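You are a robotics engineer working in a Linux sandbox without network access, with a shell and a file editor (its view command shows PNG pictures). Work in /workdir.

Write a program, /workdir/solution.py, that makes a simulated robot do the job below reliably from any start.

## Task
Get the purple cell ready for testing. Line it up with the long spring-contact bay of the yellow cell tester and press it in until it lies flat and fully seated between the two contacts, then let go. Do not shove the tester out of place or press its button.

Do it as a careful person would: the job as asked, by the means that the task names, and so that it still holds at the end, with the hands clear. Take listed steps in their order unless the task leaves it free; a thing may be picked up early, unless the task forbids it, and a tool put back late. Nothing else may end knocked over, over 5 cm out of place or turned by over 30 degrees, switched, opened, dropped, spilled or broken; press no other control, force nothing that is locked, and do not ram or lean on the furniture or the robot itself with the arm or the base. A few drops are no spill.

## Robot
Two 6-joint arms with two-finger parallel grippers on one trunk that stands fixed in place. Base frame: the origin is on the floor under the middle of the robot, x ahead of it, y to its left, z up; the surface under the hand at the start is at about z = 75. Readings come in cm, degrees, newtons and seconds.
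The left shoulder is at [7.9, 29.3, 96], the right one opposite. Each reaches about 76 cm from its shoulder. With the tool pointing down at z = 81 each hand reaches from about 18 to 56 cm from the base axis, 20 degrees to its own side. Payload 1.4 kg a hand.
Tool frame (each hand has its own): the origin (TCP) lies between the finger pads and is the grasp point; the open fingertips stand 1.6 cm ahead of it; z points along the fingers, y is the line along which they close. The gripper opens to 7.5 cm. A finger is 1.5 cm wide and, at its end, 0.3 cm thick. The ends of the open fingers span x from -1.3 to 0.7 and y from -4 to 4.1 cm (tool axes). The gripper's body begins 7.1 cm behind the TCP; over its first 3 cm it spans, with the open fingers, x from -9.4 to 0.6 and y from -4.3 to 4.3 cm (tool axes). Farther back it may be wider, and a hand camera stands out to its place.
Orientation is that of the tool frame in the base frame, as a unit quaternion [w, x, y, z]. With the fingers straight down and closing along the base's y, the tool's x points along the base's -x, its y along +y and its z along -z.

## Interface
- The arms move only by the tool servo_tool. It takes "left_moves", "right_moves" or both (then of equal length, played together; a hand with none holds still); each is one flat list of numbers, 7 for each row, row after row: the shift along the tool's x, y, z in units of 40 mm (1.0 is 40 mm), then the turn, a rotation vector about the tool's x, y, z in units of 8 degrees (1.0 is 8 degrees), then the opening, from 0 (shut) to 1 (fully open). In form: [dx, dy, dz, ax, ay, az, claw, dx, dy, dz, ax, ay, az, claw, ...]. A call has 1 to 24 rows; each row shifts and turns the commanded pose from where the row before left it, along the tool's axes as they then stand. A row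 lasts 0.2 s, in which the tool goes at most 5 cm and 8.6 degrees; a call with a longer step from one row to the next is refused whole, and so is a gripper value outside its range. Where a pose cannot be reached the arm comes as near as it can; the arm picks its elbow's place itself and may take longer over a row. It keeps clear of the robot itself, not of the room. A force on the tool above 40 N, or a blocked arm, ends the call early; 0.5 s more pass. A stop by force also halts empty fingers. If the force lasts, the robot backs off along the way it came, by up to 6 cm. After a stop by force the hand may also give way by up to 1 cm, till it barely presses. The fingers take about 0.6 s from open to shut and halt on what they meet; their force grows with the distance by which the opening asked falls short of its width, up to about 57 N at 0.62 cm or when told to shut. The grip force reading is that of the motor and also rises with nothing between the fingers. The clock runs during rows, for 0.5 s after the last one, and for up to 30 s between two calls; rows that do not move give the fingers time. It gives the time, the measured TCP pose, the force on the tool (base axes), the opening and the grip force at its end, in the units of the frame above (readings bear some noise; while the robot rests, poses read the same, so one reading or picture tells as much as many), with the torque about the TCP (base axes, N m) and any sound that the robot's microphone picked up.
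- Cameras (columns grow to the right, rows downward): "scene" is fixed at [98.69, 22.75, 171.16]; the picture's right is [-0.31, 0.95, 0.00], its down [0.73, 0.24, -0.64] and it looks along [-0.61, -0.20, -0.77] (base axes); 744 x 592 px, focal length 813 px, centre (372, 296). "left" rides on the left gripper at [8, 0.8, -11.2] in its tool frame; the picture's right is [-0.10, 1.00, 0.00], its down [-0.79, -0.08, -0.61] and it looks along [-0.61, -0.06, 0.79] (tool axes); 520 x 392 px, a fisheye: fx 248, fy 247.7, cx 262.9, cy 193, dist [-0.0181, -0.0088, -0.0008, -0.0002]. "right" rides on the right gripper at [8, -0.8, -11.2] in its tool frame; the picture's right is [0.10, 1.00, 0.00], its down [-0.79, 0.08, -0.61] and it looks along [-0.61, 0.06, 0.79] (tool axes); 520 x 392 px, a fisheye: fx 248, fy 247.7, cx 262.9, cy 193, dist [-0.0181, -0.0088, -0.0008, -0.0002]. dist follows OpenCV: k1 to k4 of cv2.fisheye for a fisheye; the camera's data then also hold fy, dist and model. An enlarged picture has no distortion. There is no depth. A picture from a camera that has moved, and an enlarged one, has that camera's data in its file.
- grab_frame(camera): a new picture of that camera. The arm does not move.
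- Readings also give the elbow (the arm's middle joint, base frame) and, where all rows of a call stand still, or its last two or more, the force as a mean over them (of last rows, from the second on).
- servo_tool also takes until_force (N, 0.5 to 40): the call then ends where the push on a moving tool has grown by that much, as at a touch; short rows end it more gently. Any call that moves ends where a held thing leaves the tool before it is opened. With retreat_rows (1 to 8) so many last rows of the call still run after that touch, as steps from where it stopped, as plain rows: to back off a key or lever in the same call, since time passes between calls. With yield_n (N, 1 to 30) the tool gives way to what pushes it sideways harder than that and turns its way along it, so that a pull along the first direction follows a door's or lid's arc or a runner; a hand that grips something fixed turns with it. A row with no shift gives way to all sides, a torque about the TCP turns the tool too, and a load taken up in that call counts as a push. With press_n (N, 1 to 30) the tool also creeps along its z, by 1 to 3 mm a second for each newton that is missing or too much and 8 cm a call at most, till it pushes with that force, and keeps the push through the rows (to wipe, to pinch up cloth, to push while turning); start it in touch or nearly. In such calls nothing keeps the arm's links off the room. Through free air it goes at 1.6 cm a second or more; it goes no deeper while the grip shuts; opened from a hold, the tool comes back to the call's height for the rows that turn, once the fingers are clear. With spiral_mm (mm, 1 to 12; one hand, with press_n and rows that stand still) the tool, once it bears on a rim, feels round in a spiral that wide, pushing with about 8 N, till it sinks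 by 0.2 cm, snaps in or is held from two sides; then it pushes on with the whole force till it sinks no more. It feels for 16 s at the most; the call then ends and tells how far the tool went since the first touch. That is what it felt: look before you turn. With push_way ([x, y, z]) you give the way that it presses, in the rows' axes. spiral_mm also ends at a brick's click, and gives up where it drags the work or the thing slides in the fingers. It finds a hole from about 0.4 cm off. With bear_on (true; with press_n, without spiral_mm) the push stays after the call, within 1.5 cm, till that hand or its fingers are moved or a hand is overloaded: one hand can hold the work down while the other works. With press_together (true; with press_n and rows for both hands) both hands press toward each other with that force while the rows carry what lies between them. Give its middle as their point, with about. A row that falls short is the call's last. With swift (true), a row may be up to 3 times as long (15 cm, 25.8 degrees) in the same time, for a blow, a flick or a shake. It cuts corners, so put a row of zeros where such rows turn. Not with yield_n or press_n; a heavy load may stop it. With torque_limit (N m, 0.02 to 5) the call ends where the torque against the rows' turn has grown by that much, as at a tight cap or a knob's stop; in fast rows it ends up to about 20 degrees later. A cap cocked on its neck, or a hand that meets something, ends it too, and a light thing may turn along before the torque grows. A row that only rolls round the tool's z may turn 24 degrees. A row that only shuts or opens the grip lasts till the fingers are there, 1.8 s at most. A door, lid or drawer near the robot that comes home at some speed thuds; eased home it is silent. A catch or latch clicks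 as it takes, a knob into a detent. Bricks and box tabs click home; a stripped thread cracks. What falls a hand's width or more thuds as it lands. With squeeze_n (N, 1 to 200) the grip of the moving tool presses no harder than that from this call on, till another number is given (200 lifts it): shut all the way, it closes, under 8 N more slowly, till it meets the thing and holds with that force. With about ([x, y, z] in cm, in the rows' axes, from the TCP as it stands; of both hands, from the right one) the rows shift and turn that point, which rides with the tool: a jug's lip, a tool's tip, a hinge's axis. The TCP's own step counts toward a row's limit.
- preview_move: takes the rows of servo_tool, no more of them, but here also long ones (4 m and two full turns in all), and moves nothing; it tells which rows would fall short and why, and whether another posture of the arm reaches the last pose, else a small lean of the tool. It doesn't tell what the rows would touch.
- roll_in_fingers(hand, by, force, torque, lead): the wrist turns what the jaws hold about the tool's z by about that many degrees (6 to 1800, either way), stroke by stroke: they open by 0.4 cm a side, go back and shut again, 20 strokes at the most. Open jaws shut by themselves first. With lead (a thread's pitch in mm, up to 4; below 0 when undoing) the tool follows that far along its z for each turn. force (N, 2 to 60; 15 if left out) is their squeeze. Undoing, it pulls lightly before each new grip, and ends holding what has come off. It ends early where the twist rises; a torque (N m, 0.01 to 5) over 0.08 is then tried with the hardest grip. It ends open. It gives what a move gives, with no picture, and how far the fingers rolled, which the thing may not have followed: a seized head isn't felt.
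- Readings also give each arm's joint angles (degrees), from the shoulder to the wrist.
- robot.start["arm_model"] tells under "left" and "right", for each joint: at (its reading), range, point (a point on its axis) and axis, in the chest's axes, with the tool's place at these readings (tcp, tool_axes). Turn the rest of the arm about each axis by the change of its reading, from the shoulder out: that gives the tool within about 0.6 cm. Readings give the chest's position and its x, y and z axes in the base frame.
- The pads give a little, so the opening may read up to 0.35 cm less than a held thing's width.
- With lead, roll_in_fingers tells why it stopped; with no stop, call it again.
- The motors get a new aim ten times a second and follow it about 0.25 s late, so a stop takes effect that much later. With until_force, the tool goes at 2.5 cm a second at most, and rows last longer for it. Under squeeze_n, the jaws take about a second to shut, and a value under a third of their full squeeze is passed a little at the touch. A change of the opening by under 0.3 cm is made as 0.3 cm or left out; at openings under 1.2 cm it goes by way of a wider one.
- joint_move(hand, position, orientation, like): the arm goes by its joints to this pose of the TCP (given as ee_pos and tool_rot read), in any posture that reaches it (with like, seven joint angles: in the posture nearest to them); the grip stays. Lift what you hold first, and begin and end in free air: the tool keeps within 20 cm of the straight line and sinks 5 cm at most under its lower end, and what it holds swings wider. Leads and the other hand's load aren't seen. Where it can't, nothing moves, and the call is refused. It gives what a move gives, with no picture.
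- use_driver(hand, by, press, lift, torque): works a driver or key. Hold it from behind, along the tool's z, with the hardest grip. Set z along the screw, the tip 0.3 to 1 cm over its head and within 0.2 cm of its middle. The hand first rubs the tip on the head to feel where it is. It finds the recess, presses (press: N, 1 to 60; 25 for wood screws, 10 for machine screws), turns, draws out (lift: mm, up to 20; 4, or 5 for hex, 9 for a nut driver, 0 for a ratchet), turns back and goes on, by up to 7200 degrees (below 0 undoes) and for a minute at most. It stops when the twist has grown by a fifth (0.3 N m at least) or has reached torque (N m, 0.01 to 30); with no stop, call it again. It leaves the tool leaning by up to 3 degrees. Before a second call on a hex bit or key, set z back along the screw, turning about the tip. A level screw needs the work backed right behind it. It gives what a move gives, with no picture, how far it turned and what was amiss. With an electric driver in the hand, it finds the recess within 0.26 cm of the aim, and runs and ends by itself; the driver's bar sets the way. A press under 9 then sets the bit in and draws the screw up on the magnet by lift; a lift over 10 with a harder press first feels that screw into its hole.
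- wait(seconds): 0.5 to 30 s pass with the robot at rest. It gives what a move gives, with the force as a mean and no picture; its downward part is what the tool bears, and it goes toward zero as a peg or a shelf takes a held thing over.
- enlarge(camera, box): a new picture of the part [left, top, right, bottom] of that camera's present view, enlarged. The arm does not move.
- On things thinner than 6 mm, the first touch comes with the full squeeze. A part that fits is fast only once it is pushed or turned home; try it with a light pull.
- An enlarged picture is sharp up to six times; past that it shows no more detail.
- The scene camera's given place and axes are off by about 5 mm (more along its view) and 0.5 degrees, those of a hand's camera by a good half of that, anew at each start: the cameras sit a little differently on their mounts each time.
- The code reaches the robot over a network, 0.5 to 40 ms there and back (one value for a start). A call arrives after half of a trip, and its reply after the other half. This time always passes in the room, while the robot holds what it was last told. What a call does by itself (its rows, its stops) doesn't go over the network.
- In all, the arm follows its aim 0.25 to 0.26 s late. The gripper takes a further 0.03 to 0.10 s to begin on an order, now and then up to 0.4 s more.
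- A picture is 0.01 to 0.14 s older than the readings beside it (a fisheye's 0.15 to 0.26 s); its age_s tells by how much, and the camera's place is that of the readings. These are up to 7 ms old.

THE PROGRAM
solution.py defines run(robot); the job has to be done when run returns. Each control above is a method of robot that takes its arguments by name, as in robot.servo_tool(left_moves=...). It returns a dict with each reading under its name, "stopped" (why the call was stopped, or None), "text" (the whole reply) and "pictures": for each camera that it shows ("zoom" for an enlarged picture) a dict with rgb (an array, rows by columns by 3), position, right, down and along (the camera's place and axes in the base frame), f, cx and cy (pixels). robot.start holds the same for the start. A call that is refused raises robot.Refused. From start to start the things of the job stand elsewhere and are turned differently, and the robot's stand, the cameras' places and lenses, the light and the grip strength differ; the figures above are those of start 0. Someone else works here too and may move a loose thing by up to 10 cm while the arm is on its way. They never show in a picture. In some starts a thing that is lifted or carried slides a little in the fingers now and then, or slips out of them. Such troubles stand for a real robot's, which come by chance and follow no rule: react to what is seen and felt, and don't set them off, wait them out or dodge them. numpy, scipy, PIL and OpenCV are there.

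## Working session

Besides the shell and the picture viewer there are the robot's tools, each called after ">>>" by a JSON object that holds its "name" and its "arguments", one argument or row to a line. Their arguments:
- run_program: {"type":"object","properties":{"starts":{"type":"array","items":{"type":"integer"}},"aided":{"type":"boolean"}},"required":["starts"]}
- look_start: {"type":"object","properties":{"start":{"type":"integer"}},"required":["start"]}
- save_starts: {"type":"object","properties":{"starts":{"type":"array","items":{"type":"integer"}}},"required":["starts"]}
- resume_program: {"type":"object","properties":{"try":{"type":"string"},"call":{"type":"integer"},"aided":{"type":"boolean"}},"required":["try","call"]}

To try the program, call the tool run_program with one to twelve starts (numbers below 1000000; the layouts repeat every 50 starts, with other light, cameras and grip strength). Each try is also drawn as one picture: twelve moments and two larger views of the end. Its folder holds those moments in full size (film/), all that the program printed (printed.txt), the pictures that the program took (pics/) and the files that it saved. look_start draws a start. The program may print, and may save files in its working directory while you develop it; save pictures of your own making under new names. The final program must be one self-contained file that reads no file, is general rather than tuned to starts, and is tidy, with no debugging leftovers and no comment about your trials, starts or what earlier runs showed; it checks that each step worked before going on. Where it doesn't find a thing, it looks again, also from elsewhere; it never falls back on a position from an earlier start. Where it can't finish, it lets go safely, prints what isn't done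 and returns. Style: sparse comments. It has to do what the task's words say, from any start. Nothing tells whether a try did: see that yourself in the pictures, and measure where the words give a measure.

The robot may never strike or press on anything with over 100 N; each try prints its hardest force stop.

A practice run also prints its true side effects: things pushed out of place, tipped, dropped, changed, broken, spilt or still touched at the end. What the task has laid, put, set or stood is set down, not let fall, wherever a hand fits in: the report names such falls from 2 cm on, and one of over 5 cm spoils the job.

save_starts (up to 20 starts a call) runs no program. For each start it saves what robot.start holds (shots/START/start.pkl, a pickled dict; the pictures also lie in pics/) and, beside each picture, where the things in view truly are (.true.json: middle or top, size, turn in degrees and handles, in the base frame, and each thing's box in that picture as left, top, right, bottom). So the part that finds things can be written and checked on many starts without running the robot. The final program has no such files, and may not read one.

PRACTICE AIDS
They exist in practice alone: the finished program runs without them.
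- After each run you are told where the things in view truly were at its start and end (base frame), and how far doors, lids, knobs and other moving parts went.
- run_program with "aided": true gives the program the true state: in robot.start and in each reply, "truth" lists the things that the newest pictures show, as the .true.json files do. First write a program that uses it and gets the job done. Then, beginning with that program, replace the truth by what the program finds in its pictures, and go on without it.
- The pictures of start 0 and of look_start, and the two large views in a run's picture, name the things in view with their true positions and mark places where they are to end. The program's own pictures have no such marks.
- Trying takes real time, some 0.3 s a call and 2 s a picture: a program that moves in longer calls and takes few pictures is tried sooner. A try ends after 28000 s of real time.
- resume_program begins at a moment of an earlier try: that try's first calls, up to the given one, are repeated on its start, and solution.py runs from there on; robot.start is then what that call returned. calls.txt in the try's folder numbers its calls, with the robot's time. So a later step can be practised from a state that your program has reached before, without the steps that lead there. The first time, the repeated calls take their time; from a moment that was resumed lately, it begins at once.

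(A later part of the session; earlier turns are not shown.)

View /workdir/pics/m.png

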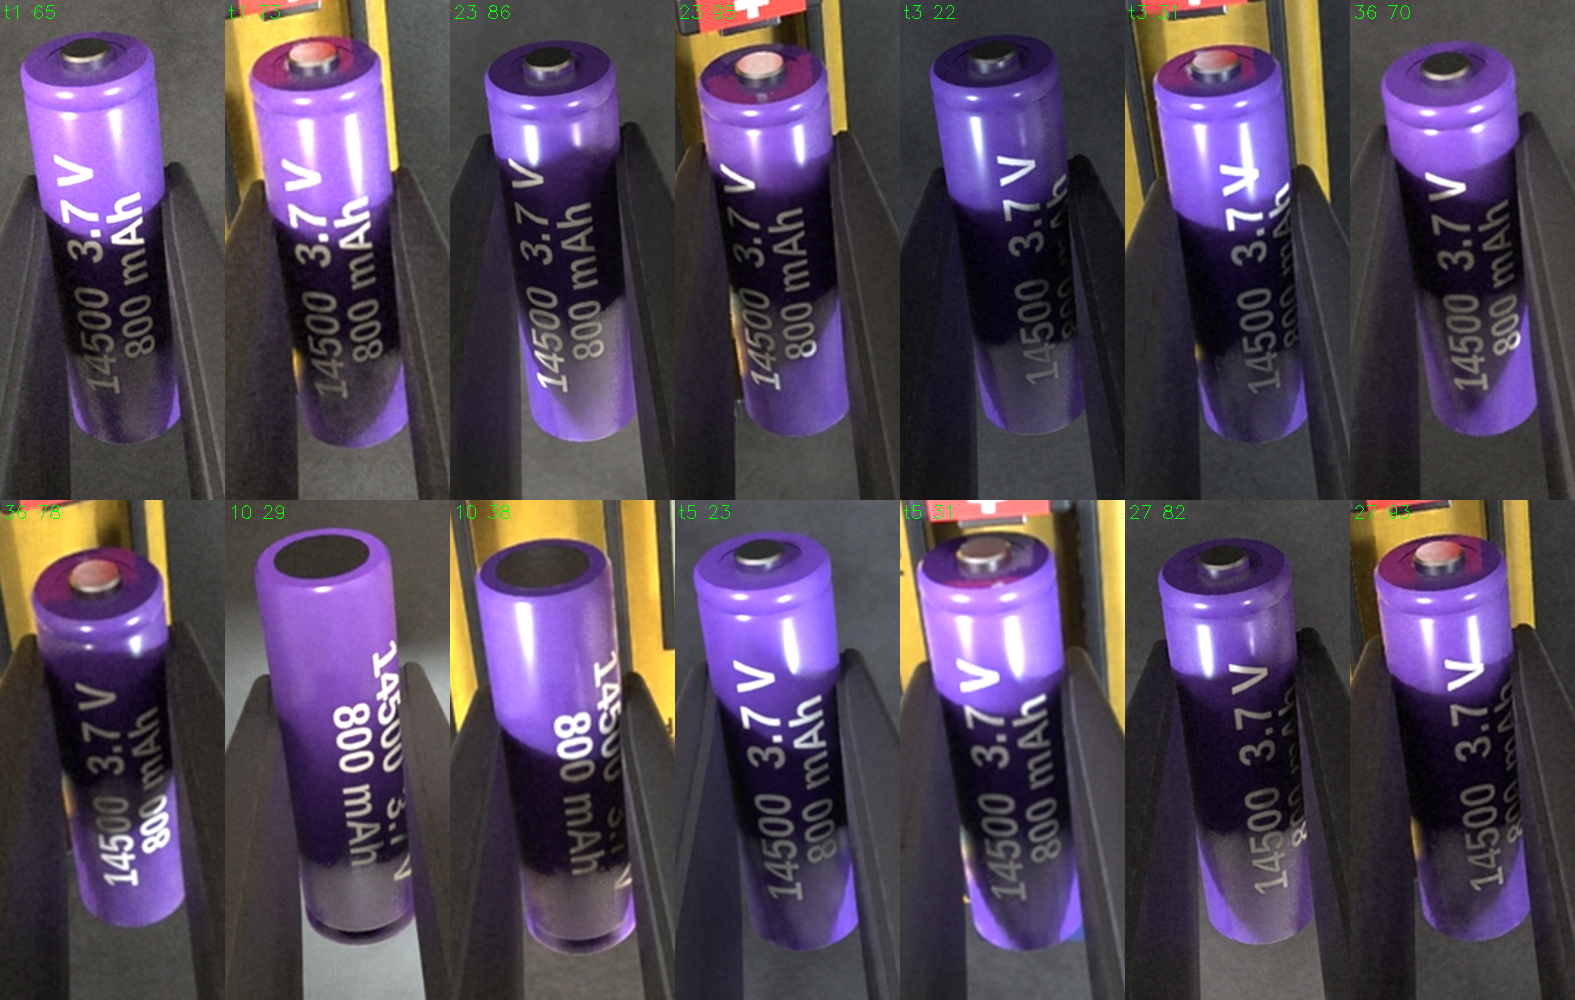

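```bash
cd /workdir && ls && wc -l src/*.py && cat src/a_geom.py src/b_vision.py
```

```text
body.py
build.sh
cal.pkl
calib.py
ds.py
exp_lib.py
kin.py
lg.sh
mont.py
mot.py
pics
runs
shots
solution.py
src
src_old_016
start0
t1.py
t2.py
t3.py
t4.py
t5.py
t6.py
t7.py
t8.py
t9.py
tabulate_starts.py
util.py
   80 src/a_geom.py
   84 src/b2_find.py
  318 src/b_vision.py
   80 src/c_arm.py
  192 src/d_hand.py
  500 src/e_job.py
   69 src/z_dev.py
 1323 total
"""Seat the purple cell in the bay of the yellow tester, plus end to the plus contact.

Lengths are in cm. The tester's frame has its origin on the table under the middle of the
bay, x toward the plus post and y toward the label.
"""
import itertools

import cv2
import numpy as np
from scipy.ndimage import gaussian_filter1d
from scipy.optimize import least_squares
from scipy.spatial.transform import Rotation

UP = np.array([0.0, 0.0, 1.0])
TABLE = 75.0
DECK, RAIL, POST = 1.2, 1.64, 2.5
CELL_R, CELL_HALF, CELL_ROUND, NUB = 0.70, 2.435, 0.08, 0.13
SEAT, SEAT_X, ENTERED = 1.9, -0.065, 2.47
CARRY = 4.9
PITCH = 18  # puts the hand's camera nearly straight over one end of the held cell
ALL, PLANE, WRIST = (0, 1, 2, 3, 4, 5), (1, 2, 3), (3, 4, 5)


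class Trouble(Exception):
    """A step did not work out."""


# ---------------------------------------------------------------- geometry

def unit(v):
    return v / np.maximum(np.linalg.norm(v, axis=-1, keepdims=True), 1e-9)


def turn(vector):
    return cv2.Rodrigues(np.asarray(vector, float))[0]


def turn_vector(R):
    return Rotation.from_matrix(R).as_rotvec()


def turn_onto(a, b):
    n = np.cross(a, b)
    return turn(unit(n) * np.arctan2(np.linalg.norm(n), a @ b))


def pose(R=np.eye(3), p=(0, 0, 0)):
    T = np.eye(4)
    T[:3, :3], T[:3, 3] = R, p
    return T


def inverse(T):
    return pose(T[:3, :3].T, -T[:3, :3].T @ T[:3, 3])


def apply(T, points):
    return np.asarray(points, float) @ T[:3, :3].T + T[:3, 3]


def shifted(T, by):
    return pose(T[:3, :3], T[:3, 3] + by)


def gap(A, B):
    """Shift and rotation vector from pose A to pose B."""
    return np.r_[B[:3, 3] - A[:3, 3], turn_vector(B[:3, :3] @ A[:3, :3].T)]


def moved(T, twist):
    return pose(turn(twist[3:]) @ T[:3, :3], T[:3, 3] + twist[:3])


def facing(axis, roll=0.0, pitch=0.0):
    """Tool pointing down with its x along the level axis, then rolled about that and pitched."""
    x = unit(np.array([axis[0], axis[1], 0.0]))
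    R = np.column_stack([x, np.cross(-UP, x), -UP])
    return R @ turn([np.radians(roll), 0, 0]) @ turn([0, np.radians(pitch), 0])


# ---------------------------------------------------------------- pictures

class View:
    """A pinhole picture; place is the camera's pose in the base frame, as read."""

    def __init__(self, picture):
        self.rgb = np.ascontiguousarray(picture["rgb"], dtype=np.uint8)
        self.f, self.centre = picture["f"], np.array([picture["cx"], picture["cy"]]) - 0.5
        self.place = camera_pose(picture)
        self.smooth = cv2.GaussianBlur(self.rgb.astype(np.float32), (0, 0), 1.0)

    def pixels(self, points):
        return self.centre + self.f * points[..., :2] / points[..., 2:]

    def rays(self, pixels):
        return unit(np.concatenate([(pixels - self.centre) / self.f,
                                    np.ones(pixels.shape[:-1] + (1,))], -1))

    def colours(self, pixels):
        pixels = pixels.astype(np.float32)
        return cv2.remap(self.smooth, pixels[..., 0], pixels[..., 1], cv2.INTER_LINEAR,
                         borderMode=cv2.BORDER_REPLICATE)

    def inside(self, pixels, margin=3):
        return np.all((pixels > margin) & (pixels < np.array(self.rgb.shape[1::-1]) - 1 - margin), -1)

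    def on_level(self, pixels, height):
        rays = self.rays(pixels) @ self.place[:3, :3].T
        return self.place[:3, 3] + rays * ((height - self.place[2, 3]) / np.minimum(rays[..., 2:], -0.05))

    def edges(self, pixels, normals, weights, reach):
        """Offset and strength of the steepest rise in weighted colour along each normal."""
        steps = np.arange(-reach - 3, reach + 3.1, 0.5)
        line = pixels[:, None] + steps[:, None] * normals[:, None]
        side = np.stack([-normals[:, 1], normals[:, 0]], -1)[:, None]
        colours = sum(self.colours(line + k * side) for k in (-2, 0, 2)) / 3
        slope = 2 * gaussian_filter1d((colours * weights[:, None]).sum(-1), 1.5, axis=1, order=1)
        slope, steps = slope[:, 5:-5], steps[5:-5]
        peak = np.clip(slope.argmax(1), 1, len(steps) - 2)
        a, b, c = (slope[np.arange(len(peak)), peak + k] for k in (-1, 0, 1))
        offset = steps[peak] + 0.5 * np.clip(0.5 * (a - c) / np.minimum(a - 2 * b + c, -1e-6), -1, 1)
        return offset, np.where((np.abs(offset) < reach) & self.inside(pixels), b, 0)


def camera_pose(picture):
    axes = np.column_stack([picture["right"], picture["down"], picture["along"]])
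    return pose(Rotation.from_matrix(axes).as_matrix(), picture["position"])


def raw_pixels(picture, points):
    """Where points in a camera's own frame lie in its unenlarged picture."""
    across = np.maximum(np.hypot(points[:, 0], points[:, 1]), 1e-9)
    angle = np.arctan2(across, points[:, 2])
    if picture.get("model") == "fisheye":
        radius = angle * (1 + sum(k * angle ** (2 * i + 2) for i, k in enumerate(picture["dist"])))
    else:
        radius = np.tan(np.minimum(angle, 1.4))
    return [picture["cx"], picture["cy"]] + picture["f"] * points[:, :2] * (radius / across)[:, None]


def hue_sat_value(colours):
    hsv = cv2.cvtColor(colours.astype(np.float32), cv2.COLOR_RGB2HSV)
    return hsv[..., 0], hsv[..., 1], hsv[..., 2]


def is_purple(colours):
    h, s, v = hue_sat_value(colours)
    return (h > 247) & (h < 292) & (s > 0.3) & (s * v > 14)


def is_yellow(colours):
    h, s, v = hue_sat_value(colours)
    return (h > 30) & (h < 64) & (s > 0.48) & (v > 45)


def blobs(mask, join):
    """Pixel lists of the mask's patches, largest first; gaps up to join pixels are bridged."""
    mask = cv2.morphologyEx(mask.astype(np.uint8), cv2.MORPH_OPEN, np.ones((2, 2), np.uint8)) & mask
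    size = int(join) | 1
    joined = cv2.dilate(mask, cv2.getStructuringElement(cv2.MORPH_ELLIPSE, (size, size)))
    count, labels = cv2.connectedComponents(joined)
    labels = labels * mask
    sizes = np.bincount(labels.ravel(), minlength=count)
    return [np.argwhere(labels == i)[:, ::-1].astype(float)
            for i in np.argsort(-sizes[1:])[:12] + 1 if sizes[i] >= 25]


# ---------------------------------------------------------------- the tester

def tester_edges(eye):
    """Points on the tester's sharp edges, their directions, and the colour that rises to their left."""
    lines = []

    def box(x0, x1, y0, y1, z, weights, sides="brtl", spacing=0.12):
        corners = [(x0, y0, z), (x1, y0, z), (x1, y1, z), (x0, y1, z)]
        lines.extend((corners[i], corners[(i + 1) % 4], weights, spacing)
                     for i in range(4) if "brtl"[i] in sides)

    bright, black = (0.3, 0.4, 0.3), (-0.5, -0.5, 0)
    box(-2.4, 2.4, 4.0, 6.0, 1.26, bright)
    box(-2.6, 2.6, 3.8, 6.2, 1.22, black)
    box(-2.16, -0.72, 4.125, 5.125, 1.26, (0, -0.5, -0.5), "btl")
    box(-0.72, 0.72, 4.125, 5.125, 1.26, (0, 0, -1), "bt")
    box(0.72, 2.16, 4.125, 5.125, 1.26, (-0.6, 0, -0.4))
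    box(-3.1, 0.1, 1.7, 3.0, 1.26, bright)
    box(-3.3, 0.3, 1.5, 3.2, 1.22, black)
    box(2.71, 3.19, -0.6, 0.6, POST, (1, -1, 0), spacing=0.05)
    box(-3.19, -2.71, -0.6, 0.6, POST, (-1, 0, 1), "bt", 0.05)
    box(-3.135, -2.765, -0.06, 0.06, POST, (0.5, 0.5, 0), spacing=0.04)
    box(2.765, 3.135, -0.06, 0.06, POST, (0, 0.5, 0.5), "lr", 0.04)
    box(2.89, 3.01, -0.185, 0.185, POST, (0, 0.5, 0.5), "bt", 0.04)
    for low, high in ((0.81, 1.04), (-1.04, -0.81)):
        box(-2.5, 2.5, low, high, DECK if eye[1] < low else RAIL, black, "b", 0.2)
        box(-2.5, 2.5, low, high, DECK if eye[1] > high else RAIL, black, "t", 0.2)
    out = []
    for a, b, weights, spacing in lines:
        a, b = np.array(a), np.array(b)
        shares = np.linspace(0, 1, max(2, int(np.linalg.norm(b - a) / spacing)) + 2)[1:-1]
        out += [(a + s * (b - a), unit(b - a), weights) for s in shares]
    return [np.array(column, float) for column in zip(*out)]


def tester_plan(scale):
    """Top view of the tester, 9 cm square about (0, 2.5), as maps of yellow, pale, red and green."""
    plan = np.zeros((9 * scale, 9 * scale, 4), np.float32)
    for x0, x1, y0, y1, colour in (
            (-3.8, 3.8, -1.5, 3.7, 0), (-3, 3, 3.7, 6.6, 0), (-2.6, 2.6, 3.8, 6.2, None),
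            (-2.4, 2.4, 4, 6, 1), (-2.16, -0.72, 4.1, 5.1, 2), (-0.72, 0.72, 4.1, 5.1, 0),
            (0.72, 2.16, 4.1, 5.1, 3), (-3.3, 0.3, 1.5, 3.2, None), (-3.1, 0.1, 1.7, 3, 1),
            (1.4, 2.6, 1.9, 3.1, None), (-3.2, 3.2, -1.05, 1.05, None), (-2.6, 2.6, -0.75, 0.75, 0)):
        patch = plan[round((7 - y1) * scale):round((7 - y0) * scale),
                     round((x0 + 4.5) * scale):round((x1 + 4.5) * scale)]
        patch[:] = 0 if colour is None else np.eye(4)[colour]
    return plan - plan.mean((0, 1))


def match_tester(view, guess, angles, sizes, scale=10):
    """Rough pose of the tester in the camera's frame: the best match of its plan near a guess."""
    middle = np.array([0, 2.5, DECK])
    steps = (np.arange(15 * scale) + 0.5) / scale - 7.5
    x, y = np.meshgrid(steps, -steps)
    pixels = view.pixels(apply(guess, np.stack([x, y, 0 * x], -1) + middle))
    colours = view.colours(pixels) * view.inside(pixels, 0)[..., None]
    h, s, v = hue_sat_value(colours)
    yellow = is_yellow(colours)
    if yellow.sum() < 3 * scale ** 2:
        return None
    light = np.percentile(v[yellow], 60)
    maps = np.stack([yellow, (s < 0.3) & (v > 0.7 * light), ((h < 18) | (h > 340)) & (s > 0.4) & (v > 45),
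                     (h > 105) & (h < 175) & (s > 0.33) & (v > 40)], -1).astype(np.float32)
    plan, best = tester_plan(scale), None
    half = (len(steps) - 1) / 2
    for angle in angles:
        for size in sizes:
            warp = cv2.getRotationMatrix2D((half, half), -angle, size)
            scores = cv2.matchTemplate(cv2.warpAffine(maps, warp, maps.shape[:2]), plan, cv2.TM_CCORR)
            _, score, _, corner = cv2.minMaxLoc(scores)
            if best is None or score > best[0]:
                spot = cv2.invertAffineTransform(warp) @ [*(np.array(corner) + (len(plan) - 1) / 2), 1]
                best = score, angle, size, (spot - half) / scale
    _, angle, size, (dx, dy) = best
    R = guess[:3, :3] @ turn(np.radians(angle) * UP)
    return pose(R, size * apply(guess, middle + [dx, -dy, 0]) - R @ middle)


def fit_tester(view, guess, tilt_doubt):
    """Pose of the tester in the camera's frame from its edges, and how many of them agree."""
    T, per_cm = guess, view.f / guess[2, 3]
    for reach in (0.3, 0.2, 0.12, 0.06, 0.04, 0.03):
        reach = max(2.5, reach * per_cm)
        points, directions, weights = tester_edges(inverse(T)[:3, 3])
        pixels = view.pixels(apply(T, points))
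        along = unit(view.pixels(apply(T, points + 0.01 * directions)) - pixels)
        normals = np.stack([along[:, 1], -along[:, 0]], -1)
        offset, strength = view.edges(pixels, normals, weights, reach)
        good = strength > max(3.0, 0.15 * np.percentile(strength, 90))
        if good.sum() < 30:
            return T, 0
        points, normals, found = points[good], normals[good], (pixels + offset[:, None] * normals)[good]
        scale = max(0.5, reach / 6)

        def misses(x):
            trial = T @ pose(turn(x[3:]), x[:3])
            off = ((view.pixels(apply(trial, points)) - found) * normals).sum(1)
            return np.r_[softened(off, scale), scale * (guess[:3, 2] @ trial[:3, :2]) / np.radians(tilt_doubt)]

        fit = least_squares(misses, np.zeros(6), method="lm", x_scale=[1, 1, 1, 0.2, 0.2, 0.2], max_nfev=150)
        T = T @ pose(turn(fit.x[3:]), fit.x[:3])
    return T, int((np.abs(fit.fun[:-2]) < 0.65).sum())


def softened(misses, scale):
    """Residuals whose squares add up to a Cauchy loss."""
    return np.sign(misses) * scale * np.sqrt(np.log1p((misses / scale) ** 2))


# ---------------------------------------------------------------- the cell

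class Rod:
    """The middle of the cell's purple body and the direction of its axis."""

    def __init__(self, middle, axis):
        self.middle, self.axis = np.asarray(middle, float), unit(np.asarray(axis, float))

    def seen_from(self, T):
        return Rod(apply(T, self.middle), T[:3, :3] @ self.axis)

    def toward(self, direction):
        return Rod(self.middle, self.axis if self.axis @ direction >= 0 else -self.axis)

    def across(self):
        """Unit vectors across the axis: toward the frame's origin, and to the side."""
        near = unit(self.axis * (self.middle @ self.axis) - self.middle)
        return near, np.cross(self.axis, near)

    def changed(self, x):
        near, side = self.across()
        return Rod(self.middle + x[:3], self.axis + x[3] * near + x[4] * side)


def cell_outline(rod, faces=True):
    """Points and normals round the outline of a cell given in the camera's frame, with or without its end faces."""
    near, side = rod.across()
    limb = np.arccos(min(0.9, CELL_R / max(-(rod.middle @ near), 1e-6)))
    inner_half, inner_r = CELL_HALF - CELL_ROUND, CELL_R - CELL_ROUND
    points, normals = [], []
    for sign in (-1, 1):
        normal = np.cos(limb) * near + sign * np.sin(limb) * side
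        points.append(rod.middle + np.outer(np.linspace(-2.25, 2.25, 46), rod.axis) + CELL_R * normal)
        normals.append(np.tile(normal, (46, 1)))
        end, out = rod.middle + sign * inner_half * rod.axis, sign * rod.axis
        beyond = faces and end @ out < 0
        angles = np.linspace(limb, 2 * np.pi - limb, 32) if beyond else np.linspace(-limb, limb, 32)
        radial = np.outer(np.cos(angles[1:-1]), near) + np.outer(np.sin(angles[1:-1]), side)
        rim = end + inner_r * radial
        height = np.abs((rim * radial).sum(1, keepdims=True) + CELL_ROUND)
        normal = unit(radial * np.maximum(-end @ out if beyond else end @ out, 0.3 * height) + height * out)
        points.append(rim + CELL_ROUND * normal)
        normals.append(normal)
    return np.vstack(points), np.vstack(normals)


def fit_hull(view, patch, rod, prior):
    """The cell in the camera's frame, roughly, from the hull of its purple patch."""
    angles = np.linspace(0, 2 * np.pi, 72, endpoint=False)
    directions = np.array([np.cos(angles), np.sin(angles)])
    hull = cv2.convexHull(patch.astype(np.float32))[:, 0]
    extent, whole = (hull @ directions).max(0), view.inside(hull[(hull @ directions).argmax(0)], 1)
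    per_cm = view.f / rod.middle[2]
    for scale in (0.5 * per_cm, 0.06 * per_cm):
        def misses(x):
            trial = rod.changed(x)
            off = (view.pixels(cell_outline(trial)[0]) @ directions).max(0) - extent
            return np.r_[softened(off * whole, scale), 0.3 * max(scale, 0.25 * per_cm) * prior(trial)]

        rod = rod.changed(least_squares(misses, np.zeros(5), method="lm", max_nfev=200).x)
    return rod


def fit_edges(view, rod, prior, faces, reaches):
    """The cell in the camera's frame from its edges, and the share of its outline that agrees."""
    per_cm = view.f / rod.middle[2]
    for reach in reaches:
        reach = max(2.5, reach * per_cm)
        points, outward = cell_outline(rod, faces)
        pixels = view.pixels(points)
        normals = unit(view.pixels(points - 0.01 * outward) - pixels)
        offset, strength = view.edges(pixels, normals, np.tile([0.2, -1, 0.8], (len(pixels), 1)), reach)
        found = pixels + offset[:, None] * normals
        good = (strength > 1.5) & is_purple(view.colours((found + 3.5 * normals)[None]))[0]
        if good.sum() < 20:
            return rod, 0.0
        scale = max(0.7, reach / 6)

        def misses(x):
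            trial = rod.changed(x)
            off = ((view.pixels(cell_outline(trial, faces)[0]) - found) * normals).sum(1)
            return np.r_[softened(off * good, scale), 1.5 * scale * prior(trial)]

        fit = least_squares(misses, np.zeros(5), method="lm", max_nfev=200)
        rod = rod.changed(fit.x)
    agreeing = (good & (np.abs(fit.fun[:len(good)]) < 1.0)).reshape(2, -1)
    return rod, float(agreeing.mean() - 0.15 * (agreeing[:, 46:].sum(1) < 5).sum())


def fit_cell(view, patch, guess, side, doubts, faces=True):
    """The cell in the base frame and the share of its outline that agrees.

    The doubts of the guess are those of its place lengthwise, to the side and upward, and of its
    direction to the side and upward.
    """
    frame = np.array([guess.axis, side, np.cross(guess.axis, side)]) @ view.place[:3, :3]
    first = guess.seen_from(inverse(view.place))

    def prior(rod):
        return np.r_[frame @ (rod.middle - first.middle), frame[1:] @ rod.axis] / doubts

    fits = [fit_edges(view, fit_hull(view, patch, first, prior), prior, faces, (0.14, 0.08, 0.05, 0.04)),
            fit_edges(view, first, prior, faces, (0.3, 0.14, 0.08, 0.05, 0.04))]
    rod, share = max(fits, key=lambda fit: fit[1] - 0.003 * np.sum(prior(fit[0]) ** 2))
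    return rod.seen_from(view.place).toward(guess.axis), share


def lying_cells(view, height):
    """Purple patches of about a cell's size, each with the rod it would be at that height."""
    per_cm = view.f / np.linalg.norm(view.on_level(np.array(view.rgb.shape[1::-1]) / 2, height) - view.place[:3, 3])
    found = []
    for patch in blobs(is_purple(view.smooth), max(3, 0.25 * per_cm)):
        spots = view.on_level(cv2.convexHull(patch.astype(np.float32))[:, 0], height)
        box = cv2.minAreaRect(spots[:, :2].astype(np.float32))
        corners = cv2.boxPoints(box)
        axis = max(corners[1] - corners[0], corners[2] - corners[1], key=np.linalg.norm)
        filled = len(patch) / max(cv2.contourArea(cv2.convexHull(patch.astype(np.float32))), 1)
        if 3.2 < max(box[1]) < 8 and 0.8 < min(box[1]) < 3.2 and filled > 0.45:
            found.append((patch, Rod([*box[0], height], [*axis, 0])))
    return found
```

```bash
cd /workdir && cat src/b2_find.py src/c_arm.py
```

```text
def find_tester(view, guess, turns):
    """The tester's pose in the base frame, looked for near a guess and within so many degrees of its turn."""
    T = inverse(view.place) @ guess
    if turns > 12:
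        T = match_tester(view, T, range(-turns, turns, 10), (0.92, 1, 1.08), scale=5)
    if T is not None:
        T = match_tester(view, T, range(-9, 10, 3), (0.94, 1, 1.06))
    if T is None:
        return None
    T, agreeing = fit_tester(view, T, 5)
    log('  tester n', agreeing)
    return view.place @ T if agreeing > 280 and (view.place @ T)[2, 2] > 0.97 else None


def yellow_spots(view):
    """Guesses at the tester's pose, one for each large yellow patch."""
    spots = [view.on_level(patch.mean(0), TABLE + DECK) for patch in blobs(is_yellow(view.smooth), 9)[:4]]
    return [pose(p=spot - [0, 2.5, DECK]) for spot in spots]


def loose_cell(view, height):
    """The cell in the base frame, lying about level at about this height, or None."""
    for patch, guess in lying_cells(view, height):
        if view.inside(patch, 2).all():
            rod, share = fit_cell(view, patch, guess, np.cross(UP, guess.axis), (9, 9, 3, 1, 0.1))
            log('  loose share', round(share, 2))
            if share > 0.45:
                return rod
    return None


def expected_cell(view, guess, side, doubts, faces=True):
    """The cell in the base frame near a good guess, and the share of it seen; shade may split its patch."""
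    rod = guess.seen_from(inverse(view.place))
    per_cm = view.f / rod.middle[2]
    line = view.pixels(rod.middle + np.outer(np.linspace(-2.2, 2.2, 12), rod.axis))
    patches = [patch for patch in blobs(is_purple(view.smooth), 0.2 * per_cm)
               if len(patch) > 0.08 * per_cm ** 2 and np.linalg.norm(line - patch.mean(0), axis=1).min() < 2 * per_cm]
    if sum(map(len, patches)) < 1.2 * per_cm ** 2:
        return guess, 0.0
    return fit_cell(view, np.vstack(patches), guess, unit(side - guess.axis * (side @ guess.axis)), doubts, faces)


def plus_ahead(view, rod):
    """Above zero if the axis points to the plus end, which has a groove and toward which the print runs."""
    seen = rod.seen_from(inverse(view.place))
    along, angles = np.arange(-2.6, 2.601, 0.02), np.radians(np.arange(-60, 61, 3))
    ring = CELL_R * np.column_stack([np.cos(angles), np.sin(angles)]) @ seen.across()
    skin = view.colours(view.pixels(seen.middle + ring[:, None] + along[:, None] * seen.axis))
    light = np.log(skin.mean(-1) + 5)
    ripple = np.median(np.abs(gaussian_filter1d(light, 1, axis=1) - gaussian_filter1d(light, 3, axis=1)), 0)
    ahead, behind = (ripple[np.abs(along - end) < 0.11].mean() + 0.001 for end in (2.14, -2.14))

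    pale = skin[..., 1] / (skin[..., 2] + 10)
    ink = np.clip(pale - np.percentile(pale[:, np.abs(along) < 2.2], 30, axis=1, keepdims=True), 0, 0.3)
    ink = (ink - cv2.morphologyEx(ink, cv2.MORPH_OPEN, np.ones((1, 17))))[:, np.abs(along) < 2.05]
    ink = np.pad(cv2.blur(ink, (9, 3)), ((20, 20), (0, 0))).astype(np.float32)
    span = along[np.abs(along) < 1.91]
    words = np.zeros((33, len(span)), np.float32)
    for row, first, last in ((4, -1.58, -0.02), (4, 0.35, 1.08), (4, 1.27, 1.65), (18, -1.1, -0.22), (18, -0.05, 1.1)):
        words[row:row + 11, (span > first) & (span < last)] = 1
    words = (words - words.mean()) / np.linalg.norm(words - words.mean()) / (np.linalg.norm(ink) + 1)
    forth, back = (cv2.matchTemplate(ink, w.astype(np.float32), cv2.TM_CCORR).max() for w in (words, words[::-1, ::-1]))
    POL(view, rod, np.log(ahead / behind), 6 * (forth - back))
    return np.log(ahead / behind) + 6 * (forth - back)


def bare_places(view, cell):
    """Places on the bare table round the cell, with room for the fingers; near and roomy ones first."""
    steps = np.arange(-100, 101) / 4
    x, y = np.meshgrid(steps, steps)
    grid = cell.middle * [1, 1, 0] + np.stack([x, y, TABLE + 0 * x], -1)
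    pixels = view.pixels(apply(inverse(view.place), grid))
    colours = view.colours(pixels)
    light = cv2.GaussianBlur(np.log(colours + 25), (0, 0), 0.8)
    rough = np.hypot(*np.gradient(light, axis=(0, 1))).max(-1) > 0.1
    own = cv2.dilate((is_purple(colours) & (np.hypot(x, y) < 9)).astype(np.uint8), np.ones((11, 11))) > 0
    room = cv2.distanceTransform((~rough & view.inside(pixels) | own).astype(np.uint8), cv2.DIST_L2, 5) / 4
    labels = cv2.connectedComponents((room > 1.5).astype(np.uint8))[1]
    fit = (labels == np.bincount(labels[84:117, 84:117].ravel(), minlength=2)[1:].argmax() + 1) & (room > 3.5) & (x % 2 == 0) & (y % 2 == 0)
    DEBUG.update(rough=rough, fit=fit, top=view.colours(pixels))
    return grid[fit][np.argsort((np.hypot(x, y) - 4 * np.minimum(room, 7))[fit])] + CELL_R * UP
# ---------------------------------------------------------------- the arms

class Chain:
    """Kinematics of one arm."""

    def __init__(self, start, name):
        model = start["arm_model"][name]
        chest = pose(np.array(start["chest axes"]).T, start["chest position"])
        self.used = [i for i, axis in enumerate(model["axis"]) if np.linalg.norm(axis) > 0.5]
        self.home = np.radians(model["at"])[self.used]
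        self.limits = np.radians(model["range"])[self.used]
        self.limits[2, 0] = np.radians(38)  # a straighter elbow follows its aim poorly
        self.points = apply(chest, model["point"])[self.used]
        self.axes = unit(np.array(model["axis"])[self.used] @ chest[:3, :3].T)
        self.tool = chest @ pose(Rotation.from_matrix(np.array(model["tool_axes"]).T).as_matrix(), model["tcp"])

    def forward(self, q):
        """The tool's pose and the Jacobian."""
        T, points, axes = np.eye(4), [], []
        for point, axis, angle in zip(self.points, self.axes, q - self.home):
            points.append(apply(T, point))
            axes.append(T[:3, :3] @ axis)
            R = turn(axis * angle)
            T = T @ pose(R, point - R @ point)
        T, axes = T @ self.tool, np.array(axes)
        return T, np.vstack([np.cross(axes, T[:3, 3] - np.array(points)).T, axes.T])

    def solve(self, target, q=None):
        """Joint angles for a pose, or None."""
        if q is None:
            q = self.home.copy()
            q[5] = 0
            for joint in (0, 5):
                T = self.forward(q)[0]
                a, b = (self.outward(T), self.outward(target)) if joint == 0 else (T[:3, 0], target[:3, 0])
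                way = self.forward(q)[1][5, joint]
                q[joint] += np.sign(way) * np.arctan2(np.cross(a, b)[2], a[:2] @ b[:2])
            q = np.clip(q, *self.limits.T)
        weights, last = np.array([1, 1, 1, 20, 20, 20]), np.inf
        for count in range(40):
            T, J = self.forward(q)
            miss, J = weights * gap(T, target), weights[:, None] * J
            size = np.linalg.norm(miss)
            if size < 0.01 or count > 5 and size > 0.97 * last:
                return q if size < 0.01 else None
            step = np.linalg.solve(J.T @ J + 0.3 * np.eye(6), J.T @ miss)
            q, last = np.clip(q + step * min(1, 0.5 / np.abs(step).max()), *self.limits.T), size
        return None

    def outward(self, T):
        return unit((T[:3, 3] - self.points[0]) * [1, 1, 0])

    def above(self, T, height):
        """A pose higher up and a little nearer, where the arm is stretched no more."""
        return shifted(T, height * (UP - 0.3 * self.outward(T)))

    def at_ease(self, T, spare=1.0):
        """Whether the pose is reached with room to spare for corrections."""
        q = self.solve(shifted(T, spare * (1.5 * self.outward(T) + 1.5 * UP)))
        margin = spare * np.radians([6, 6, 4, 6, 6, 8])
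        return q is not None and bool(np.all((q > self.limits[:, 0] + margin) & (q < self.limits[:, 1] - margin)))

    def route(self, start, q, goal):
        """Poses from start to goal as the joints would go, but changing height evenly and never overstretched."""
        last = self.solve(goal)
        if last is None:
            raise Trouble("a pose is out of reach")
        way = []
        for share in np.linspace(0, 1, int(np.degrees(np.abs(last - q).max()) / 10) + 2)[1:-1]:
            angles = q + share * (last - q)
            T = self.forward(angles)[0]
            T[2, 3] = start[2, 3] + share * (goal[2, 3] - start[2, 3])
            for _ in range(10):
                if self.solve(shifted(T, 0.5 * self.outward(T)), angles) is not None:
                    break
                T = shifted(T, -0.5 * self.outward(T))
            way.append(T)
        return [*way, goal]
```

```bash
cd /workdir && cat src/d_hand.py
```

```text
class Camera:
    def __init__(self, robot, name, carrier=lambda: np.eye(4)):
        self.robot, self.name, self.carrier = robot, name, carrier
        self.picture = robot.start["pictures"][name]
        self.mount = inverse(carrier()) @ camera_pose(self.picture)
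        self.size = np.array(self.picture["rgb"].shape[1::-1])

    def enlarge(self, low, high):
        low = np.clip(low, 0, self.size - 30)
        box = [int(v) for v in (*low, *np.clip(high, low + 30, self.size))]
        return View(self.robot.enlarge(camera=self.name, box=box)["pictures"]["zoom"])

    def look(self, *balls):
        """An enlarged picture of balls, each a centre in the base frame and a radius."""
        rims = []
        for centre, radius in balls:
            centre = apply(inverse(self.carrier() @ self.mount), centre)
            right = unit(np.cross([0, 1, 0], centre))
            down = np.cross(unit(centre), right)
            rims.extend(raw_pixels(self.picture, centre + radius * np.array([right, -right, down, -down])))
        return self.enlarge(np.min(rims, 0), np.max(rims, 0))

    def look_round(self):
        return self.enlarge(0 * self.size, self.size)


class Hand:
    """One arm with its gripper and camera. aim is the commanded pose, which the soft arm trails."""

    STIFFNESS = np.array([80, 80, 80, 10, 10, 10]) * 100.0
    DRAG = {1: (-0.9, 0.6), 4: (-0.2, 0.2)}
    RELIEF = np.array([1, 0.6, 0, 0, 0.5, 0.5])

    def __init__(self, robot, name):
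        self.robot, self.name = robot, name
        self.chain = Chain(robot.start, name)
        self.reading = robot.start
        self.aim, self.opening = self.tool, 7.5
        self.camera = Camera(robot, name, lambda: self.tool)
        self.tips = np.array([-0.3, 0.0, 1.7])
        self.held = self.gauged = None
        self.heard, self.lost = "", False

    @property
    def tool(self):
        w, x, y, z = self.reading[self.name + "_tool_rot"]
        return pose(Rotation.from_quat([x, y, z, w]).as_matrix(), self.reading[self.name + "_ee_pos"])

    @property
    def joints(self):
        return np.radians(self.reading[self.name + "_joint angles"])[self.chain.used]

    @property
    def width(self):
        return self.reading[self.name + "_opening"]

    @property
    def pinch(self):
        return self.tips - [0, 0, 0.65]

    def holds(self):
        return self.opening == 0 and 0.95 < self.width < 1.75

    def send(self, poses, rest=1, **options):
        """Command these poses one after the other, then some rows of rest."""
        claw, rows = float(np.clip(self.opening / 7.5, 0, 1)), []
        for T in poses:
            g = gap(self.aim, T)
            count = int(np.ceil(max(np.linalg.norm(g[:3]) / 3, np.degrees(np.linalg.norm(g[3:])) / 7.5, 0.1)))
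            for i in range(count):
                R = moved(self.aim, g * i / count)[:3, :3]
                rows.append([*(g[:3] @ R / 4 / count), *(np.degrees(g[3:] @ R) / 8 / count), claw])
            self.aim = T
        rows += [[0, 0, 0, 0, 0, 0, claw]] * rest
        for i in range(0, len(rows), 24):
            moves = {self.name + "_moves": [float(v) for row in rows[i:i + 24] for v in row]}
            self.reading = self.robot.servo_tool(**moves, **options)
            self.heard += str(self.reading.get("heard") or "")
            reason = self.reading["stopped"] or ("out of reach" if "out of reach" in self.reading["text"] else None)
            if reason and "left the tool" in reason and not self.held:
                self.aim = self.tool
                return
            if reason:
                self.aim, self.lost = self.tool, True
                raise Trouble(f"the {self.name} arm did not finish a move ({reason})")

    def glide(self, *poses, pace=2.5):
        """Along these poses, starting and ending gently so that the arm doesn't swing."""
        path = [self.aim, *poses]
        gaps = [gap(a, b) for a, b in zip(path, poses)]
        ends = np.cumsum([0] + [max(np.linalg.norm(g[:3]) / pace, np.degrees(np.linalg.norm(g[3:])) / 7, 1e-6)
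                                for g in gaps])
        legs = int(ends[-1] / 11) + 1
        shares = (1 - np.cos(np.linspace(0, np.pi, int(1.6 * ends[-1] / legs) + 4)[1:])) / 2
        for leg in range(legs):
            marks = np.interp((leg + shares) * ends[-1] / legs, ends, range(len(ends)))
            pieces = np.minimum(marks.astype(int), len(gaps) - 1)
            self.send([moved(path[i], gaps[i] * (mark - i)) for i, mark in zip(pieces, marks)], 3 * (leg == legs - 1))

    def open(self, width):
        self.opening = width
        self.send([], rest=3)

    def shut(self):
        self.opening = 0
        self.send([], rest=5, squeeze_n=25)

    def jump(self, T):
        """Through free air by the joints; this also makes the aim known anew."""
        x, y, z, w = Rotation.from_matrix(T[:3, :3]).as_quat()
        self.reading = self.robot.joint_move(hand=self.name, position=[float(v) for v in T[:3, 3]],
                                             orientation=[float(w), float(x), float(y), float(z)])
        self.aim, self.lost = T, False

    def travel(self, T, *then, pace=2.5):
        q = self.chain.solve(self.aim, self.joints)
        self.glide(*self.chain.route(self.aim, self.joints if q is None else q, T), *then, pace=pace)

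    def rise(self, height):
        """Up till the tool is this high over the table, straight at first."""
        way = TABLE + height - self.tool[2, 3]
        if way > 1:
            first = shifted(self.aim, min(way, 1.5) * UP)
            try:
                self.glide(first, self.chain.above(first, max(way - 1.5, 0)))
            except Trouble:
                self.jump(self.chain.above(shifted(self.tool, -2 * self.chain.outward(self.tool)), way))

    def lead(self):
        """How far each joint's aim is ahead of the joint."""
        return np.linalg.solve(self.chain.forward(self.joints)[1], gap(self.tool, self.aim))

    def offset(self, T, angles):
        """The pose T changed as the tool would be by these turns of the joints."""
        q = self.joints
        return moved(T, gap(self.chain.forward(q)[0], self.chain.forward(q + angles)[0]))

    def jacobian(self, point):
        T, J = self.chain.forward(self.joints)
        return np.vstack([J[:3] + np.cross(J[3:].T, T[:3, :3] @ point).T, J[3:]])

    def nudge(self, point, shift, twist=np.zeros(3), joints=ALL, rest=1):
        """A small move of a point of the tool by these joints; the tool is left rather free to roll about its x axis.

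        The big joints move by jerks, so the shoulder is left out of very small moves, and joints that are
        left out are relieved so that they don't creep.
        """
        weights, used = np.eye(6), np.isin(range(6), joints)
        weights[3:, 3:] = np.diag([1, 5, 5]) @ self.tool[:3, :3].T
        if joints == WRIST:
            weights[2, 2] = 0.05
        J, wanted, lead = weights @ self.jacobian(point), weights @ np.r_[shift, twist], self.lead()
        damping = np.diag(np.where(used, [1, 1, 12, 1, 1, 0.3], 1e9))
        change = np.linalg.solve(J.T @ J + damping, J.T @ wanted)
        if abs(change[1]) < np.radians(0.15):
            damping[1, 1] = 1e9
            change = np.linalg.solve(J.T @ J + damping, J.T @ wanted)
        slack = np.where(used, 0, self.RELIEF * (np.radians([0, -0.15, 0, 0, 0, 0]) - lead))
        for joint, (back, forth) in self.DRAG.items():
            if change[joint] > np.radians(0.08):
                slack[joint] = max(0, np.radians(forth) - lead[joint])
            elif change[joint] < -np.radians(0.08):
                slack[joint] = min(0, np.radians(back) - lead[joint])
        count = int(np.linalg.norm(shift) / 0.45) + 1
        self.send([self.offset(self.aim, slack + change * (i + 1) / count) for i in range(count)], rest=rest)

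    def steer(self, point, goal, R=None, within=(0.15, 0.35), tries=5):
        """Nudge a point of the tool to a goal, within a level and an upright tolerance."""
        for _ in range(tries):
            miss = goal - apply(self.tool, point)
            twist = np.zeros(3) if R is None else turn_vector(R @ self.tool[:3, :3].T)
            if abs(miss[2]) < within[1]:
                miss[2] = 0
            if np.linalg.norm(miss) < within[0] and np.linalg.norm(twist) < np.radians(2.5):
                return
            self.nudge(point, miss, twist)

    def bearing(self):
        """The upward force on the tool, in newtons."""
        return self.reading.get(self.name + "_mean force", self.reading[self.name + "_ft_force"])[2]

    def push(self, point, force):
        """Bear straight down with this force. Each joint is aimed by its own give, so that the tool doesn't skid."""
        give = self.jacobian(point)[:3].T @ (-force * UP) / self.STIFFNESS
        count = int(force / 2) + 1
        self.send([self.offset(self.aim, give * (i + 1) / count) for i in range(count)], rest=3)

    def ease(self):
        """Stop bearing on anything, without moving."""
        lead = self.lead()
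        count = int(np.linalg.norm(gap(self.tool, self.aim)[:3]) / 0.8) + 1
        self.send([self.offset(self.tool, lead * (1 - (i + 1) / count)) for i in range(count)])
```

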